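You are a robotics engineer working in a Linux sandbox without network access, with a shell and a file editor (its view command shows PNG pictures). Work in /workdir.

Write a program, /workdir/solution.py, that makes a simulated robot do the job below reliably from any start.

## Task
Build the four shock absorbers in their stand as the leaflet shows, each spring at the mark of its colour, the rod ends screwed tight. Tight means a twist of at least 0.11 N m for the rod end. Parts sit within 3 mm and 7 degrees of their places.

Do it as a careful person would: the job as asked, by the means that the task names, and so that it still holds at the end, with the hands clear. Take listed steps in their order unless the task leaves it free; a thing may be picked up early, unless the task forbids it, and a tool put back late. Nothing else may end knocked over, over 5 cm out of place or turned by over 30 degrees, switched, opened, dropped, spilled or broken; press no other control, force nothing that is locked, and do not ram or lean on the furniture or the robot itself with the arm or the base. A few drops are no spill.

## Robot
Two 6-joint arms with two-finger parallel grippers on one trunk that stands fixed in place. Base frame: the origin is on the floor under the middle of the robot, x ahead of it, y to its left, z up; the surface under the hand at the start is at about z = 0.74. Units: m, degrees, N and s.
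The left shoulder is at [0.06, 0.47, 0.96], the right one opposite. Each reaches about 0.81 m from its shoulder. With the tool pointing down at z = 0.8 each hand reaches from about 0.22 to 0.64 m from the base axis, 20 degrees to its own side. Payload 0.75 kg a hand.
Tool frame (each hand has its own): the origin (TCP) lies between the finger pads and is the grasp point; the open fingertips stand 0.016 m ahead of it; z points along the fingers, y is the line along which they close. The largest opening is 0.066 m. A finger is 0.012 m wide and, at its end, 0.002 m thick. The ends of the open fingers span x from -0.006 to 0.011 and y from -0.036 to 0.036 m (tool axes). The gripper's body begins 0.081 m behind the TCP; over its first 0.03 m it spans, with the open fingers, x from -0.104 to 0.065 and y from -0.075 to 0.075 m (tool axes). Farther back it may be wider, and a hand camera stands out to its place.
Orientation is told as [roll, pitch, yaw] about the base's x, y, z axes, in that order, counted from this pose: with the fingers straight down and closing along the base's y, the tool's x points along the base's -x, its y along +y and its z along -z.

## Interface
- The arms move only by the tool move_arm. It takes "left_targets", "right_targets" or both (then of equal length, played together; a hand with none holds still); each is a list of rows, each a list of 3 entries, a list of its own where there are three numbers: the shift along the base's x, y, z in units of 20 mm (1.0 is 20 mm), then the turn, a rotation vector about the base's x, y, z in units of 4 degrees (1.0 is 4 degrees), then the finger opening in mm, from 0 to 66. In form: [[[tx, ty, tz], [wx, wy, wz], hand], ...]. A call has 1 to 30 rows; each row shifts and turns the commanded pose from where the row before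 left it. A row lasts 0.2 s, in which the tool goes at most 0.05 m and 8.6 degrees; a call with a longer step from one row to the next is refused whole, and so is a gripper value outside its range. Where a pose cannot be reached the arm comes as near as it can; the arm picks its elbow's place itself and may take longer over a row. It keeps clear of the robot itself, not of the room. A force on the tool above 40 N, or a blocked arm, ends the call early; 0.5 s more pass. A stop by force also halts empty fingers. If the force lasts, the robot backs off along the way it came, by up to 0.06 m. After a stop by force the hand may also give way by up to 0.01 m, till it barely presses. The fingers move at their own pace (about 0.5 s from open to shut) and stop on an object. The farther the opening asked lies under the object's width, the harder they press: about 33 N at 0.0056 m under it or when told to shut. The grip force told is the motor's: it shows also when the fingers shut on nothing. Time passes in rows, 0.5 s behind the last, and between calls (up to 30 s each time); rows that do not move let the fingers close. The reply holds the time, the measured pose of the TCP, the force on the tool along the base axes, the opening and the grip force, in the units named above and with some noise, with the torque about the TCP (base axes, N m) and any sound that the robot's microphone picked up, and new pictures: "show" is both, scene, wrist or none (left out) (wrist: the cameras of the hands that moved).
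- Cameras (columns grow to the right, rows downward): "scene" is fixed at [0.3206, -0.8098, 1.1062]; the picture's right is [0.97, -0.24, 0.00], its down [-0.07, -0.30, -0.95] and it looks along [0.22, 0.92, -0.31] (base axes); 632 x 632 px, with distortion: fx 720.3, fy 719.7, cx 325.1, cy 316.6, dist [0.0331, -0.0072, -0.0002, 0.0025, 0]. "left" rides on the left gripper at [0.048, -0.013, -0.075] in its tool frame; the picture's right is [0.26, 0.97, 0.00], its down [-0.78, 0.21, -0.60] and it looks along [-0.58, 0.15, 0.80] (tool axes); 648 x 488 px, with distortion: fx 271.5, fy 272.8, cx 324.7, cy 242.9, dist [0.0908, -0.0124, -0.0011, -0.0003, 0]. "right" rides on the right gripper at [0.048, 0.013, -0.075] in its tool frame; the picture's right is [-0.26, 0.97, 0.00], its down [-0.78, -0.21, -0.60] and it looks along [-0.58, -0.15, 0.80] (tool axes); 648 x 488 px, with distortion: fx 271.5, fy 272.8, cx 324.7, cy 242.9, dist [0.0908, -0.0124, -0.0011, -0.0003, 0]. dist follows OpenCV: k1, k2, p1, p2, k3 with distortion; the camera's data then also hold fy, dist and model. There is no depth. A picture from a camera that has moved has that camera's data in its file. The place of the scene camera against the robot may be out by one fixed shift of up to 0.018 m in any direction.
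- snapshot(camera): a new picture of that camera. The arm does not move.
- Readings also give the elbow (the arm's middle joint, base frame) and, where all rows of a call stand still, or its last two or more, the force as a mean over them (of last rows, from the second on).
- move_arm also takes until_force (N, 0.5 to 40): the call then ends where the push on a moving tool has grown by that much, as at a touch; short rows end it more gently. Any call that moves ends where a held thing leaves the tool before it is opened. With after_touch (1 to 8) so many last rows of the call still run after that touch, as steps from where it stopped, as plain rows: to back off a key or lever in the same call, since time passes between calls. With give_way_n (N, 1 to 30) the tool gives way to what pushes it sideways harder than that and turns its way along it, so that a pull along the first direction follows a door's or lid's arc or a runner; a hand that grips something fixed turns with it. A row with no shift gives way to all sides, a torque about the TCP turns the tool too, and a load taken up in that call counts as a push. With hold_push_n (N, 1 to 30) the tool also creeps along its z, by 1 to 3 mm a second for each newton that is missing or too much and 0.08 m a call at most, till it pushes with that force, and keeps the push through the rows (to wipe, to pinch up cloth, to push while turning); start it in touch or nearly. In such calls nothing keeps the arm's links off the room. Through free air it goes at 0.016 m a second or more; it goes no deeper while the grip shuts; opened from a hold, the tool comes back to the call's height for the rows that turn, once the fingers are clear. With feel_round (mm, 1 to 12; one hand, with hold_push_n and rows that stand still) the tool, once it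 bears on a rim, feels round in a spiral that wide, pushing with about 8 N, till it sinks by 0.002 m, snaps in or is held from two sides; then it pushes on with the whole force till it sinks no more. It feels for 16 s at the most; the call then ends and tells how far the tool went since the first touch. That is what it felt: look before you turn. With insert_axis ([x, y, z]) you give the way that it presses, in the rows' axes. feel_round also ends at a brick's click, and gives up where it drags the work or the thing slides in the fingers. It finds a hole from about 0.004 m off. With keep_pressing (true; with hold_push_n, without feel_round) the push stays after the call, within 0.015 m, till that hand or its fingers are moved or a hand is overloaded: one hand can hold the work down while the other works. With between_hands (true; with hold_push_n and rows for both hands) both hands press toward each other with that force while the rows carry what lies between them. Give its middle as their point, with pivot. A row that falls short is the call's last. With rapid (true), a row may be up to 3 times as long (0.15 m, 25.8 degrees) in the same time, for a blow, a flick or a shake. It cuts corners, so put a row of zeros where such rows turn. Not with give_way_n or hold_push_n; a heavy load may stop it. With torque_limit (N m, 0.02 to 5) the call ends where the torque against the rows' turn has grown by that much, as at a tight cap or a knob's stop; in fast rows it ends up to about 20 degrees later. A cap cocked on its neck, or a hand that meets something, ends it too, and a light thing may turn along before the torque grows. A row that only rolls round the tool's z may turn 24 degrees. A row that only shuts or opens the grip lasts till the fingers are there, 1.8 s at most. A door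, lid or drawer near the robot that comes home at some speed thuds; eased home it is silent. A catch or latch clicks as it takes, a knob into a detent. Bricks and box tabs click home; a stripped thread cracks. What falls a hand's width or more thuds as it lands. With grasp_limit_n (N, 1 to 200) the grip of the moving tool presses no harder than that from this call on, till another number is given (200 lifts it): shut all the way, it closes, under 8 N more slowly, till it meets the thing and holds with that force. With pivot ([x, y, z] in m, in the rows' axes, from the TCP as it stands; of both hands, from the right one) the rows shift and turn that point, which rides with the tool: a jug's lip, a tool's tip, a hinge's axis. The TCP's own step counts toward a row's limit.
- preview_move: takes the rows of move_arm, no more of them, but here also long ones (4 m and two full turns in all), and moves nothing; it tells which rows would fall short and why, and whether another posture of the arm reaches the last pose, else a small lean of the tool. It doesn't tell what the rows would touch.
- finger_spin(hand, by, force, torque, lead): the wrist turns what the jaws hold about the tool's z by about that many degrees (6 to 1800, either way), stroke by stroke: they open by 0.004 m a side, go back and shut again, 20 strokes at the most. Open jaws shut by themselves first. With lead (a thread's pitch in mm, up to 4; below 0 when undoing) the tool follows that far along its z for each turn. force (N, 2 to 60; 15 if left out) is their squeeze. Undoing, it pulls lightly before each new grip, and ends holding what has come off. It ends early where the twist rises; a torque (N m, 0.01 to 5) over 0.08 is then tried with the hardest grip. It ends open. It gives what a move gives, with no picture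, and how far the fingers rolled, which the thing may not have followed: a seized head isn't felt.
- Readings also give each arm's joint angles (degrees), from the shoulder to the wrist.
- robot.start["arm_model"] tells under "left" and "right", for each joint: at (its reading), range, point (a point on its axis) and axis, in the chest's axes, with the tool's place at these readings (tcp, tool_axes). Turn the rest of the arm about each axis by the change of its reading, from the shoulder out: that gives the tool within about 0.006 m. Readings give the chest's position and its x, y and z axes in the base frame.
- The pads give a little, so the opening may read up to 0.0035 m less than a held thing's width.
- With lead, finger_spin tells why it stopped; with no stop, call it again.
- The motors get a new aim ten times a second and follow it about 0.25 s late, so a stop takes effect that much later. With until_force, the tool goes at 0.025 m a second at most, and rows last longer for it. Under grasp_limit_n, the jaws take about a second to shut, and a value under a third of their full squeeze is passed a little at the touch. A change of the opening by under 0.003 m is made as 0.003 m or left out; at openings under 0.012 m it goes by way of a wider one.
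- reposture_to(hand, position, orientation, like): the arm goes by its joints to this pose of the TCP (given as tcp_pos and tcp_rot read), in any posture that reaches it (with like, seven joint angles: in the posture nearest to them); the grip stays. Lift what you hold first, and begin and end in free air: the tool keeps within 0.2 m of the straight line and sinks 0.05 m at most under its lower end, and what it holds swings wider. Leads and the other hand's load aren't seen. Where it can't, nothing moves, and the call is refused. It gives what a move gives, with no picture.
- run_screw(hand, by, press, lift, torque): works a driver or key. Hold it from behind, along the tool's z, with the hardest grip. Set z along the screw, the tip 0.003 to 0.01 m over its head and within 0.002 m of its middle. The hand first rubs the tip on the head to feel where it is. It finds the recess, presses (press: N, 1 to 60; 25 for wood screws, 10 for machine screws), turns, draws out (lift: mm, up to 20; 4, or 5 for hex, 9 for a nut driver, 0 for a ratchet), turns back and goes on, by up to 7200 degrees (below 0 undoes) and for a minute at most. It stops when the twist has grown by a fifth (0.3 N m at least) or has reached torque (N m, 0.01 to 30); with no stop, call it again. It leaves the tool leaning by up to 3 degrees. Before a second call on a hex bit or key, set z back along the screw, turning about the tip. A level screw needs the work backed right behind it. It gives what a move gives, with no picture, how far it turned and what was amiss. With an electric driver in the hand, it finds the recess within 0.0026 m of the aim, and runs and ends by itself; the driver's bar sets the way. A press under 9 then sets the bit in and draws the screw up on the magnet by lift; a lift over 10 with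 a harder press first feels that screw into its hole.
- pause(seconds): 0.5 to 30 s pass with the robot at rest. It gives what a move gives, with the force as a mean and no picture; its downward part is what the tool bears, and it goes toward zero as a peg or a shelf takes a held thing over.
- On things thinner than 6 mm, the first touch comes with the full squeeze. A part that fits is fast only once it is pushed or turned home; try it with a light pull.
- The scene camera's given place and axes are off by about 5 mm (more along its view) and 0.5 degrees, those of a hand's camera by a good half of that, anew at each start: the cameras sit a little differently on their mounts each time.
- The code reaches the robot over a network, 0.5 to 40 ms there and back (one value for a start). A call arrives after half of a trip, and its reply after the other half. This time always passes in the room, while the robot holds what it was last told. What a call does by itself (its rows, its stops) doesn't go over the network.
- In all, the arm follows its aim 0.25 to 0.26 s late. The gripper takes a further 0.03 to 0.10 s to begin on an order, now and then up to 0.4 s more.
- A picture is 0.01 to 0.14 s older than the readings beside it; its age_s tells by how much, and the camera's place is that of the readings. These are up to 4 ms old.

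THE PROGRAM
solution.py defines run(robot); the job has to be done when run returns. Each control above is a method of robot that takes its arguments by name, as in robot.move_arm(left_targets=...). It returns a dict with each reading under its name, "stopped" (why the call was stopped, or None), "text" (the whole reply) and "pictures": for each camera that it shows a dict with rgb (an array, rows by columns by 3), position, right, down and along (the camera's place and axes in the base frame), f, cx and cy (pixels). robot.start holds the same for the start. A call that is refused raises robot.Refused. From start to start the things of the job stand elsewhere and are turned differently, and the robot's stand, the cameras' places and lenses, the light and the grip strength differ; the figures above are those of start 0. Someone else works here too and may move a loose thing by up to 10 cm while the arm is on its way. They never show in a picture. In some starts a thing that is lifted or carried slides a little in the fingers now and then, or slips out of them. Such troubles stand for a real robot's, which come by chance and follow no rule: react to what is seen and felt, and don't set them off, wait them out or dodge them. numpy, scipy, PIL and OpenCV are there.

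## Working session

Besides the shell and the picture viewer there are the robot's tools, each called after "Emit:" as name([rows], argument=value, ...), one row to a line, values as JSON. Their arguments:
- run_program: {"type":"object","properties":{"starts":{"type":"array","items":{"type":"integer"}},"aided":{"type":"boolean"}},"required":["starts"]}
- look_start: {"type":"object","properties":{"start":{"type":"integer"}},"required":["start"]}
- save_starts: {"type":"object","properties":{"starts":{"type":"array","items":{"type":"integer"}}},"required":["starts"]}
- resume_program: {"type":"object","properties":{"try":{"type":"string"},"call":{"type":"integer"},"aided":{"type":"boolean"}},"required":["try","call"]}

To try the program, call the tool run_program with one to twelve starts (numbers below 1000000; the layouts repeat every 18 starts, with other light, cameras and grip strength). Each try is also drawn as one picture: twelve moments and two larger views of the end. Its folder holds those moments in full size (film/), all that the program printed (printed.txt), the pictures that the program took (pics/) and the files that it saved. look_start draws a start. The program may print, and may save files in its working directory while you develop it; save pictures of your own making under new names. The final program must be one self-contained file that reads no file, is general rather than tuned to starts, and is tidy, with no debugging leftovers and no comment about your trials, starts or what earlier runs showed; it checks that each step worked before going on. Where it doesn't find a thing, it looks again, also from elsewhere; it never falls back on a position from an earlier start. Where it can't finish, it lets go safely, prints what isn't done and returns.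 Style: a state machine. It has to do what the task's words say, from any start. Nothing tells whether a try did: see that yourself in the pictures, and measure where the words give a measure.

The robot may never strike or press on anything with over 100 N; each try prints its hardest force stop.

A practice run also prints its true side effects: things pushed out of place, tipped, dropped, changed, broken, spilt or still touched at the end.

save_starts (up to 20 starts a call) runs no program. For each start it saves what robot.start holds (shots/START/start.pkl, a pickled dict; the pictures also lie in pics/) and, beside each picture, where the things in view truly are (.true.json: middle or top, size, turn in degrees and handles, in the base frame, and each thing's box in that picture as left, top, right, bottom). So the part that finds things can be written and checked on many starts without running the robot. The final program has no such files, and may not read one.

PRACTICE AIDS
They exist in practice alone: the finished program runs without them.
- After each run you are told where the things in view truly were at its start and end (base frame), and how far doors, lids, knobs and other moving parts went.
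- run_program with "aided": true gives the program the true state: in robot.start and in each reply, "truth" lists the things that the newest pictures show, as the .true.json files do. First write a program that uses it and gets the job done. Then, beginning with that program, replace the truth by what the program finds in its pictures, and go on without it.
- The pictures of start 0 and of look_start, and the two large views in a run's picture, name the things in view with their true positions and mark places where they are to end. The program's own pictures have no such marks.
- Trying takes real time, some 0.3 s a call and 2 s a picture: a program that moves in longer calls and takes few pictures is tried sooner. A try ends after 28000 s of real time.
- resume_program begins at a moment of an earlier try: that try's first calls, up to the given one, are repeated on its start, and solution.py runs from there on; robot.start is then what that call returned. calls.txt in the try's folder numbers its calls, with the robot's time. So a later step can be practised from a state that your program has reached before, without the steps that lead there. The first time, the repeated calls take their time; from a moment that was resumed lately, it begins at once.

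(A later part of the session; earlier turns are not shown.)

```bash
cd /workdir && ls && wc -l src/*.py dev/*.py && cat dev/main.py
```

```text
build.sh
dev
mk.sh
pics
runs
shots
solution.py
src
start0
   144 src/10_geometry.py
   190 src/20_vision.py
   355 src/30_arm.py
    69 src/40_stand.py
   126 src/45_shapes.py
   175 src/50_parts.py
   150 src/60_plan.py
   145 src/65_moves.py
   277 src/70_sight.py
    95 src/75_screw.py
   411 src/80_job.py
    12 dev/an2.py
    22 dev/an3.py
    25 dev/an4.py
     7 dev/an5.py
    19 dev/an6.py
    21 dev/an7.py
    26 dev/cam.py
    16 dev/common.py
     6 dev/core_loader.py
    20 dev/crops.py
    25 dev/e1.py
    24 dev/e2.py
    21 dev/e3.py
    14 dev/e4.py
    17 dev/e5.py
    29 dev/e_all.py
    35 dev/e_hover.py
    49 dev/e_plan.py
    15 dev/e_survey.py
    11 dev/ed.py
    36 dev/fake.py
    62 dev/fingerfit.py
    50 dev/harness.py
    29 dev/kin.py
    14 dev/lag.py
    72 dev/lib0.py
    75 dev/logs.py
    90 dev/main.py
    11 dev/p1.py
    16 dev/p2.py
    17 dev/p3.py
    42 dev/p4.py
    21 dev/p5.py
    18 dev/p6.py
    10 dev/p7.py
    36 dev/p8.py
   108 dev/probe.py
    12 dev/rodlib.py
    99 dev/standfit.py
    15 dev/stats.py
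    20 dev/viewpoint_old.py
  3404 total
RESUME = ''
STOP_AT = None
B_ = [None]; TR = [None]; T0 = [0]
MOST_SETBACKS, MINUTES, ONLY = 3, 28, [(0,), (1,), (2,), (3,)]
class TimeUp(BaseException): pass
def tr(*a):
    if time.time() - T0[0] > 60 * MINUTES or (B_[0] and B_[0].robot.last['clock'] - T0[1] > 33 * MINUTES): T0[:] = [1e12, 1e12]; raise TimeUp()
    TR[0].write(' '.join(str(x) for x in a) + '\n'); TR[0].flush()
def wrap(owner, name, after):
    get = (lambda: owner[name]) if isinstance(owner, dict) else (lambda: getattr(owner, name)); f = get()
    def g(*a, **k):
        r = f(*a, **k)
        try: after(r, *a, **k)
        except Exception: tr('logerr', traceback.format_exc()[-200:])
        return r
    if isinstance(owner, dict): owner[name] = g
    else: setattr(owner, name, g)
def tilt_of(T): return angle_between(T[:3, 2], -UP)
def true_near(kind, point):
    spy = B_[0].robot; S = getattr(B_[0], 'S', None)
    if S is None or not spy.truth: return ''
    L = [(np.array(t['centre']) * 1000 - S, t) for t in spy.truth if NAMES.get(t['name']) is kind]
    if not L: return ''
    c, t = min(L, key=lambda a: length(a[0] - point))
    return 'true %s t%s y%s' % ((c - point).round(1), t['tilt'], t['yaw']) if length(c - point) < 25 else ''
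def centre(p): return carry(p.pose, (0, 0, p.kind.height / 2))
def _track(r, painting, part):
    B_[0].robot.note('track', part=plain(part), seen=r and plain(r))
    tr('  track', None if r is None else '%s a%.0f rest%d' % ((centre(r) - centre(part)).round(1), angle_between(r.pose[:3, 2], part.pose[:3, 2]), r.kind.rests.index(r.rest)), true_near(part.kind, centre(r or part)))
def _held(r, view, mount, part):
    r, slid = r
    a = B_[0].arm; B_[0].robot.note('held', part=plain(part), fit=r.pose); w = part.at(a.tool @ r.pose); d = centre(part.at(r.pose)) - centre(part)
    tr('  held w%.1f share %.2f/%d d%s pitch %.1f' % (a.opening, r.share, r.sought, d.round(1), gap(part.pose, r.pose)[4] if part.kind is not SPRING else np.degrees(np.cross(part.pose[:3, 2], r.pose[:3, 2])[1])), 'tilt %.1f' % w.tilt, 'SLID' * slid, true_near(part.kind, centre(w)))
_ss = sight_stand
def sight_stand(arm, view, *a):
    p = view.pose.copy(); T = arm.tool; ok = _ss(arm, view, *a)
    if TAG[0] not in ('SURVEY',): tr('  sight', ok and (carry(view.pose @ inverse(arm.mount), PAD_POINT) - carry(T, PAD_POINT)).round(1))
    if ok: arm.robot.note('sighted', pose=view.pose, tool=arm.tool)
    return ok
SINKS = []
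def _sink(r, arm, depth, *a, **k): SINKS.append('%.1f/%.1f' % (r, depth))
def _press(r, B, level):
    f = carry(B.arm.tool, B.held.pose[:3, 3]); tr('  press', ' '.join(s.split('/')[0] if s.endswith('/5.0') else s.replace('/2.5', "'") for s in SINKS), 'foot', (f - [0, B.slot * (B.move.stop.rest is None), 0]).round(1)); SINKS.clear()
def _land(r, arm, goal, point=(0, 0, 0), *a, **k):
    SINKS.clear(); e = carry(arm.tool, point) - carry(goal, point); calls = arm.robot.n - LAND[0]
    if calls > 4 or length(e) > 1.5: tr('  land', calls, e.round(1), 'trim', abs(arm.trim).max(0).round(1))
LAND = [0]; _ld = Arm.land
def _land0(arm, *a, **k): LAND[0] = arm.robot.n; return _ld(arm, *a, **k)
Arm.land = _land0
def _descend(r, arm, goal, rise, point=PAD_POINT): tr('  descend', ' '.join(SINKS), (carry(arm.tool, point) - carry(goal, point)).round(1)); SINKS.clear()
def _setback(r, B, reason): tr('  SETBACK', reason); NOTES.append('%s:%s' % (TAG[0], reason[:50]))
LAGS = []
def _turn(r, s, d):
    a = s.arm; LAGS.append('%.0f' % (100 * a.torque) + ('/%.1f' % a.opening if not 10.6 < a.opening < 12 else ''))
    END[:] = ['w%.1f f%.0f' % (a.opening, a.reply[a.name + '_gripper_force']), (carry(a.tool, EYE_IN_TOOL) - s.eye).round(1), true_near(ROD_END, np.array([0, s.slot, 119])), true_near(DAMPER, np.array([0, s.slot, 62]))]
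END = []
def _stroke(r, s):
    a = s.arm; s.turned < 200 and tr('  posture', a.name, a.joints.round(), 'tilt %.0f' % tilt_of(a.tool))
    tr('  stroke %d' % s.turned, *LAGS, *END, 'TIGHT' * r); LAGS.clear()
def _pinch(r, s, o): LAGS.append('%s w%.1f:' % ((carry(s.arm.tool, EYE_IN_TOOL) - s.eye).round(1), s.arm.opening))
def _back(r, s, d): abs(d) == 90 and tr('  pinch failed', d)
def _found(r, P, known=()): tr('  found in %d views:' % len(P), ' '.join('%s%s%.2f' % (p.kind.name[:2], p.middle.round().astype(int)[:2], p.sureness) for p in r))
NOTES = []
def run(robot):
    _register(); T0[:] = [time.time(), robot.start['clock']]; spy = Spy(robot); TR[0] = open('trace.txt', 'w'); G = globals()
    wrap(G, 'track', _track); wrap(G, 'fit_held', _held); wrap(G, 'find_parts', _found); wrap(Arm, 'sink', _sink); wrap(Arm, 'land', _land); wrap(Arm, 'descend', _descend)
    wrap(Builder, 'press_down', _press); wrap(Builder, 'setback', _setback); wrap(Screwing, 'turn', _turn); wrap(Screwing, 'stroke', _stroke); wrap(Screwing, 'pinch', _pinch); wrap(Screwing, 'go_back', _back)
    if RESUME: B, state = restore(spy, RESUME)
    else:
        B, state = Builder(spy), State.CALIBRATE
        B.S = stand_of(spy.start['truth']) if spy.start.get('truth') else None
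    B_[0] = B; spy.note('stand', S=B.S); cpu = time.process_time()
    try:
        while state is not State.DONE:
            TAG[0] = state.name; checkpoint(spy, (B, state)); line = '%s n%d t%.0f' % (state.name, spy.n, spy.last['clock'])
            if state is State.APPROACH:
                m = B.move; T = m.goal @ m.hold
                line = '\n' + line + ' %s %s slot %d cost %.1f at %s t%.0f pick %.0f%s put %.0f%s%s' % (m.arm.name, m.part.kind.name, B.slot, m.cost, m.part.middle.round(), m.part.tilt, tilt_of(m.grasp), 'ua'[int(m.grasp[2, 0] > 0)], tilt_of(T), 'ua'[int(T[2, 0] > 0)], ' -> %s' % m.goal[:3, 3].round() if m.stop.rest else '')
            if state is State.INSPECT: spy.note('inspect', counts=[len(s) for s in B.stacks.values()])
            if state is State.CHECK: p = B.stacks[B.slot][-1]; line += ' ' + true_near(p.kind, centre(p)); spy.note('check', slot=B.slot, part=plain(p))
            tr(line)
            if STOP_AT and eval(STOP_AT): break
            if len(NOTES) >= MOST_SETBACKS: break
            if ONLY and state is State.CHOOSE and not B.abandoned:
                pick = ONLY[int(os.getcwd().split('start')[-1]) % len(ONLY)] if 'start' in os.getcwd() else ONLY[int(spy.start['left_tcp_pos'][0] * 1e4) % len(ONLY)]
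                B.abandoned = {s: 'dev' for i, s in enumerate(SLOTS) if i not in pick}; B.tidied = [p.middle for p in B.loose]; tr(os.getcwd())
            state = B.step(state)
    except TimeUp: print('time up')
    except Exception: print(traceback.format_exc()[-450:]); tr(traceback.format_exc())
    print('t%.0f cpu%.0f' % (spy.last['clock'], time.process_time() - cpu), [len(s) for s in B.stacks.values()], 'tight', len(B.tight), '; '.join(NOTES)[:400])
```

```bash
cd /workdir && cat src/80_job.py
```

```text
# ---------------------------------------------------------------- the job

STAND_GUESS = (465.0, 35.0, BOARD_HEIGHT)
CALIBRATION_VIEWS = ((30, 10, 0, 270), (65, 35, -30, 230), (10, 40, 30, 200), (40, 25, 60, 220), (45, 20, -70, 200))
STACK_TOPS = (0, 68, 68, 100, 107, 133)
FIT_OFFSETS = np.vstack([np.zeros(3), ring_points(2.0, 0, 6)[[0, 3, 1, 4, 2, 5]], carry(rz(30), ring_points(3.5, 0, 6))])
NEARBY = 150.0
PATIENCE = 8


class State(enum.Enum):
    CALIBRATE = enum.auto()
    SURVEY = enum.auto()
    CHOOSE = enum.auto()
    APPROACH = enum.auto()
    PICK = enum.auto()
    CARRY = enum.auto()
    SET_DOWN = enum.auto()
    FIT = enum.auto()
    CHECK = enum.auto()
    INSPECT = enum.auto()
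    SCREW = enum.auto()
    RECOVER = enum.auto()
    FINISH = enum.auto()
    DONE = enum.auto()


class Builder:
    """The state machine. Each state is the method of its name, and returns the next state."""

    def __init__(self, robot):
        self.robot = robot
        self.arms = [Arm(robot, name, shift(*-np.array(STAND_GUESS))) for name in ("left", "right")]
        self.loose = []
        self.stacks = {slot: [] for slot in SLOTS}
        self.screwing = None
        self.tight = set()
        self.abandoned = {}
        self.setbacks = collections.Counter()
        self.regrasps = collections.Counter()
        self.slot = SLOTS[0]
        self.move = self.held = self.anchor = self.focus = None
        self.tidied = []

    # ------------------------------------------------------------ what is known

    @property
    def built(self):
        return [part for stack in self.stacks.values() for part in stack]

    @property
    def open_slots(self):
        return [slot for slot in SLOTS if slot not in self.tight and slot not in self.abandoned]

    @property
    def task(self):
        return self.slot, len(self.stacks[self.slot])

    @property
    def stack_solids(self):
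        return [drum(13, 0, STACK_TOPS[len(stack)]).at(shift(0, slot, 0)) for slot, stack in self.stacks.items() if stack]

    def obstacles(self, but=None):
        return np.vstack([FIXED_BALLS] + [part.balls for part in self.loose + self.built if part is not but])

    def lacking(self, parts):
        """How many parts of each kind and paint the job still needs beyond these."""
        needed = [(kind, paint_for(kind, slot)) for slot in self.open_slots for kind in KINDS[len(self.stacks[slot]):]]
        return collections.Counter(needed) - collections.Counter((part.kind, part.paint) for part in parts)

    def setback(self, reason):
        """Count a failed step; a shock absorber that fails too often at one step is left as it is."""
        self.setbacks[self.task] += 1
        if self.setbacks[self.task] > PATIENCE:
            self.abandoned[self.slot] = reason

    # ------------------------------------------------------------ moving and looking

    def travel(self, arm, goal, **options):
        """Take an arm to a posture, with the other one parked out of its way."""
        for other in self.arms:
            if other is not arm and goal is not PARKED and abs(other.joints - PARKED).max() > 5:
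                self.travel(other, PARKED)
        self.arm = arm
        balls, load = self.obstacles(), self.held.balls if self.held else NO_BALLS
        up, down = climb(arm, arm.joints, balls, load), climb(arm, goal, balls, load)[::-1]
        if length(gap(arm.tool, arm.model.tool(goal))) < 25:
            up, down = up[:1], down[-1:]
        over = route(arm, up[-1], down[0], balls, load)
        if over is None:
            raise Blocked("no clear way")
        legs = [arm.paced(path, pace) for path, pace in ((up, 0.6), (over, 1), (down, 0.6)) if len(path) > 1]
        arm.follow(np.vstack(legs), **options)

    def look(self, arm):
        """The hand camera's view, with the camera's pose taken from the stand where that shows."""
        view = arm.view()
        others = self.stack_solids + ([self.held.solid.at(arm.tool)] if self.held else [])
        over_stand = STAND_PLATE.distance(arm.tool[:3, 3] * [1, 1, 0]) < 5
        sight_stand(arm, view, Fit(np.eye(4), [2, 2, 1.5, 0.6, 0.6, 0.6]), (6, 4, 2.5, 2), 30 if over_stand else 160, others)
        return view

    def look_from(self, arm, posture):
        self.travel(arm, posture, rest=2, picture=True)
        return self.look(arm)

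    def paint(self, arm, view):
        return Painting(view, arm.wood, SCENERY + self.stack_solids)

    def measure_held(self, view):
        """Bring the held part's pose in the hand up to date; says whether it is still there."""
        if self.arm.opening < max(self.held.kind.width - 8, 3):
            return False
        fit, slid = fit_held(view, self.arm.mount, self.held.at(self.anchor))
        if slid:
            self.anchor = fit.pose
        if fit.share > 0.35:
            self.held = self.held.at(fit.pose)
        return True

    def release(self):
        """Open the fingers and rise clear of the part."""
        arm, width = self.arm, self.held.kind.width
        arm.relax()
        roomy = clearance(arm.tool, width + 16, self.obstacles(), tip_allowance=AMPLE) > 2
        arm.grip(width + (16 if roomy else RELEASE_GAP))
        self.held = None
        arm.slide(raised(arm.tool, self.move.stop.rises[-1] + 8), 8, rest=1, picture=True)

    def press_down(self, level):
        """Lower the held part in small steps till it bears or its foot is under the level; gives the foot's height."""
        arm, behind = self.arm, 0.0
        while True:
            height = carry(arm.tool, self.held.pose[:3, 3])[2]
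            if behind > 4 or height < level:
                return height
            step = 5.0 if height - level > 12 and behind < 2 else 2.5
            behind = 0.9 * behind + step - arm.sink(step)

    def lose_part(self, place):
        self.held, self.focus = None, place
        self.setback("the part was lost")
        return State.SURVEY

    # ------------------------------------------------------------ states

    def calibrate(self):
        """Find the stand, and view it from several sides to learn each arm's errors."""
        for arm in self.arms:
            self.arm = arm
            arm.find_mount(arm.view())
            arm.reposture(PARKED)
        for arm in self.arms:
            colours = []
            for heading, tilt, roll, distance in CALIBRATION_VIEWS * 2:
                tool = hanging(arm.sign * heading, tilt, arm.sign * roll)
                tool[:3, 3] = -tool[:3, :3] @ (arm.mount[:3, 3] + distance * unit(np.array([-0.25, -0.1 * arm.sign, 1])))
                self.travel(arm, arm.model.joints(tool), rest=2, picture=True)
                view = arm.view()
                guess = Fit(np.eye(4), [8, 8, 8, 3, 3, 3]) if colours else Fit(
                    search_labels(view, 110, np.arange(-9, 10, 3))[1], [8, 8, 20, 6, 6, 3])
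                if sight_stand(arm, view, guess, (10, 8, 6, 4, 2.5, 2), 100):
                    colours.append(board_colours(view))
                if len(colours) == len(CALIBRATION_VIEWS):
                    break
            if len(colours) < 3:
                self.abandoned = dict.fromkeys(SLOTS, "the stand was not found")
                return State.FINISH
            arm.wood = np.median(np.vstack(colours), 0)
        return State.SURVEY

    def survey(self):
        """Look over the bench, first round the focus and then ever wider, till no part is lacking."""
        if self.focus is None:
            first = (CELLS[:, 1] > -440) & (CELLS[:, 1] < 340)
            self.loose = []
        else:
            first = length((CELLS - self.focus)[:, :2]) < NEARBY
            self.loose = [part for part in self.loose if length((part.middle - self.focus)[:2]) > NEARBY - 50]
        paintings, found, used, seen = [], [], set(), np.zeros(len(CELLS))
        for wanted, least in ((2 * first, 10), (1.5 + 1.5 * first, 8), (3.0 + first, 4)):
            for arm in self.arms:
                arm.asked = WIDEST
            views, more = plan_views(self.arms, wanted - seen, least, self.obstacles(), SCENERY + self.stack_solids, used)
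            seen += more
            paintings += [self.paint(arm, self.look_from(arm, posture)) for arm, posture in views]
            found = find_parts(paintings, self.loose + self.built)
            if not self.lacking(self.loose + [part for part in found if part.sureness > SURE - 0.04]):
                break
        for part in found:
            if self.lacking(self.loose)[part.kind, part.paint] or part.sureness > SURE + 0.05:
                self.loose.append(part)
        self.focus = None
        return State.CHOOSE

    def choose(self):
        """Take the leaflet's next step: each kind of part goes on all four before the next kind."""
        if not self.open_slots:
            return State.FINISH
        self.slot = min(self.open_slots, key=lambda slot: len(self.stacks[slot]) % len(KINDS))
        if len(self.stacks[self.slot]) == len(KINDS):
            return State.SCREW
        kind = KINDS[len(self.stacks[self.slot])]
        parts = [part for part in self.loose if part.kind is kind and part.paint == paint_for(kind, self.slot)]
        if not parts:
            self.setbacks[self.task] += PATIENCE // 2
            self.setback(f"no {kind.name} was found")
            return State.CHOOSE if self.slot in self.abandoned else State.SURVEY
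        self.move = self.rescue() or next_move(self.arms, parts, self.slot, self.obstacles,
                                               REGRASP * (1 + self.regrasps[self.task]))
        if np.isfinite(self.move.cost):
            return State.APPROACH
        self.move = self.unblock(parts)
        if self.move:
            return State.APPROACH
        self.focus = parts[0].middle
        self.setbacks[self.task] += 2
        self.setback(f"the {kind.name} could not be reached")
        return State.SURVEY

    def rescue(self):
        """A move for a part that the growing stacks would put out of reach, if there is one."""
        for part in self.loose:
            if any(length(part.middle - place) < 10 for place in self.tidied):
                continue
            self.tidied.append(part.middle)
            stage = KINDS.index(part.kind)
            later = np.vstack([FIXED_BALLS] + [other.balls for other in self.loose if KINDS.index(other.kind) > stage]
                              + [balls_at(shift(0, slot, kind.seat), kind.balls) for kind in KINDS[:stage + 1] for slot in SLOTS])
            ease = ease_of_taking(self.arms, part, later)
            if ease > 6 and ease > ease_of_taking(self.arms, part, self.obstacles(part)) + 4:
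                move = move_aside(self.arms, part, self.obstacles)
                if np.isfinite(move.cost):
                    return move
        return None

    def unblock(self, parts):
        """A move that takes away a loose part which keeps the hand from one of these parts."""
        for part in parts:
            for other in sorted(self.loose, key=lambda other: length(other.middle - part.middle))[1:6]:
                rest = np.vstack([FIXED_BALLS] + [one.balls for one in self.loose + self.built if one not in (part, other)])
                if ease_of_taking(self.arms, part, rest) < ease_of_taking(self.arms, part, self.obstacles(part)) - 1:
                    move = move_aside(self.arms, other, self.obstacles, np.r_[part.middle, 70])
                    if np.isfinite(move.cost):
                        self.setback("parts were in the way")
                        return move
        return None

    def approach(self):
        """Hover over the part, and aim the grasp by where the hand's camera sees it now."""
        for _ in range(3):
            move = self.move
            arm, part = move.arm, move.part
            arm.asked = move.opening
            view = self.look_from(arm, arm.model.joints(raised(move.grasp, HOVER)))
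            seen = track(self.paint(arm, view), part)
            if seen is None:
                self.focus = part.middle
                self.setback(f"the {part.kind.name} was not where it had been seen")
                return State.SURVEY
            self.loose[self.loose.index(part)] = seen
            self.move = best_move([arm], seen, move.stops, self.obstacles(seen), keep=move.grasp)
            if not np.isfinite(self.move.cost):
                self.setback(f"the {part.kind.name} could not be reached")
                return State.CHOOSE
            change = gap(move.grasp, self.move.grasp)
            if length(change[:3]) < 15 and length(change[3:]) < 17:
                return State.PICK
        self.setback(f"the {part.kind.name} could not be reached")
        return State.CHOOSE

    def pick(self):
        move, arm = self.move, self.arm
        part = move.part
        arm.asked = move.opening
        top = (part.balls @ [0, 0, 1, 1]).max()
        arm.descend(move.grasp, np.clip(top + 3 - carry(move.grasp, PAD)[:, 2].min(), 10, HOVER - 5))
        arm.grip(0, part.kind.squeeze)
        self.loose.remove(part)
        pose = inverse(arm.tool) @ move.grasp @ inverse(move.hold)
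        self.anchor = clamped(pose, part.rest.contact)
        self.held = Part(part.kind, part.paint, self.anchor)
        arm.slide(raised(arm.tool, HOVER), 8, rest=1, picture=True)
        return State.CARRY if self.measure_held(self.look(arm)) else self.lose_part(part.middle)

    def carry(self):
        """Take the held part above its stop, which is chosen anew by how the part lies in the hand."""
        arm, move = self.arm, self.move
        for _ in range(3):
            hold = inverse(self.held.pose)
            costs, choices = best_stops(arm, self.held.kind, hold[None], move.stops, self.obstacles(), move.goal @ move.hold)
            if not np.isfinite(costs[0]):
                move.stops = bench_stops(self.held.kind.rests, free_spots(self.obstacles(), BETWEEN_ARMS, 6), 0.0)
                continue
            move.hold, (move.stop, move.goal) = hold, choices[0]
            start = arm.tool[:3, 3]
            view = self.look_from(arm, arm.model.joints(raised(move.goal @ hold, move.stop.rises[-1])))
            if not self.measure_held(view):
                return self.lose_part((start + arm.tool[:3, 3]) / 2)
            change = gap(inverse(hold), self.held.pose)
            if length(change[:3]) < 5 and angle_between(hold[2, :3], self.held.pose[:3, 2]) < 6:
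                return State.SET_DOWN if move.stop.rest else State.FIT
        raise Blocked("the held part can't be brought to its place")

    def aim(self):
        """The tool's pose that puts the held part at the goal, as near as can be to the pose planned."""
        move = self.move
        tools = move.goal @ rz(np.arange(-180, 180) if self.held.kind is not DAMPER else [0]) @ inverse(self.held.pose)
        return tools[np.argmin(length(gap(move.goal @ move.hold, tools)[:, 3:]))]

    def set_down(self):
        arm, move, held = self.arm, self.move, self.held
        tool = self.aim()
        arm.slide(raised(tool, 10), 12)
        arm.land(raised(tool, 8), held.pose[:3, 3], 1.0)
        self.press_down(move.goal[2, 3] - 1.5)
        place = (arm.tool @ held.pose)[:3, 3]
        pose = tool @ held.pose
        self.release()
        self.loose.append(Part(held.kind, held.paint, shift(*(place - pose[:3, 3])[:2], 0) @ pose, move.stop.rest))
        self.regrasps[self.task] += 1
        return State.CHOOSE

    def fit(self):
        """Lower the held part onto its damper or into its slot; where it bears too early, lift it and try beside."""
        arm, kind = self.arm, self.held.kind
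        for offset in FIT_OFFSETS:
            tool = shift(*offset) @ self.aim()
            above = raised(tool, kind.entry + 4 - kind.seat)
            arm.slide(raised(above, 2), 8)
            arm.land(above, self.held.pose[:3, 3])
            height = self.press_down(kind.seat - (2 if kind is ROD_END else 0))
            if height < kind.seat + min((kind.entry - kind.seat) / 2, 3):
                self.stacks[self.slot].append(self.held.at(self.aim() @ self.held.pose))
                self.release()
                return State.CHECK
            arm.slide(raised(arm.tool, kind.entry + 6 - height), 4, rest=1, picture=True)
            if not self.measure_held(self.look(arm)):
                return self.lose_part(arm.tool[:3, 3])
        raise Blocked(f"the {kind.name} would not go on")

    def check(self):
        self.look(self.arm)
        return State.INSPECT if len({len(self.stacks[slot]) for slot in self.open_slots}) == 1 else State.CHOOSE

    def inspect(self):
        arm = self.arm
        arm.asked = WIDEST
        self.look_from(arm, row_view(arm))
        return State.CHOOSE

    def screw(self):
        if self.screwing is None or self.screwing.slot != self.slot:
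            self.screwing = Screwing(self.arms, self.slot, self.stacks[self.slot][-1].pose[:3, 0])
        work, arm = self.screwing, self.screwing.arm
        arm.asked = FORK
        self.look_from(arm, arm.model.joints(raised(work.forked(), 25)))
        arm.descend(work.forked(), 12, EYE_IN_TOOL)
        while not work.stroke():
            if work.turned > MOST_ANGLE:
                self.abandoned[self.slot] = "the rod end does not come tight"
                break
        else:
            self.tight.add(self.slot)
        arm.grip(FORK)
        arm.slide(raised(arm.tool, 20), 5)
        return State.CHOOSE if self.open_slots else State.INSPECT

    def recover(self):
        """After a move was cut short: rise, and have the robot take a posture that is known exactly."""
        arm = self.arm
        arm.trim[:] = 0
        arm.resync(arm.resting_command(arm.joints))
        if self.held and arm.opening < max(self.held.kind.width - 8, 3):
            self.held, self.focus = None, arm.tool[:3, 3]
        if not self.held and arm.opening < FORK - 2:
            arm.grip(FORK)
        up = arm.straight(raised(arm.tool, max(150 - arm.tool[2, 3], 10)))
        up = up[np.logical_and.accumulate(np.isfinite(up).all(1))]
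        if len(up) > 1:
            arm.follow(arm.paced(up, 0.3), gain=0)
        self.travel(arm, PARKED, gain=0)
        arm.reposture(PARKED)
        if self.held:
            return State.CARRY
        return State.CHOOSE if self.focus is None else State.SURVEY

    def finish(self):
        for arm in self.arms:
            self.travel(arm, PARKED)
        for number, slot in enumerate(SLOTS, 1):
            if slot not in self.tight:
                print(f"Shock absorber {number} is not finished: {self.abandoned.get(slot)}.")
        return State.DONE

    def step(self, state):
        try:
            return getattr(self, state.name.lower())()
        except (Blocked, self.robot.Refused) as trouble:
            self.setback(str(trouble))
            if sum(self.setbacks.values()) > 5 * PATIENCE:
                return State.DONE
            return State.RECOVER


def run(robot):
    builder, state = Builder(robot), State.CALIBRATE
    while state is not State.DONE:
        state = builder.step(state)
```

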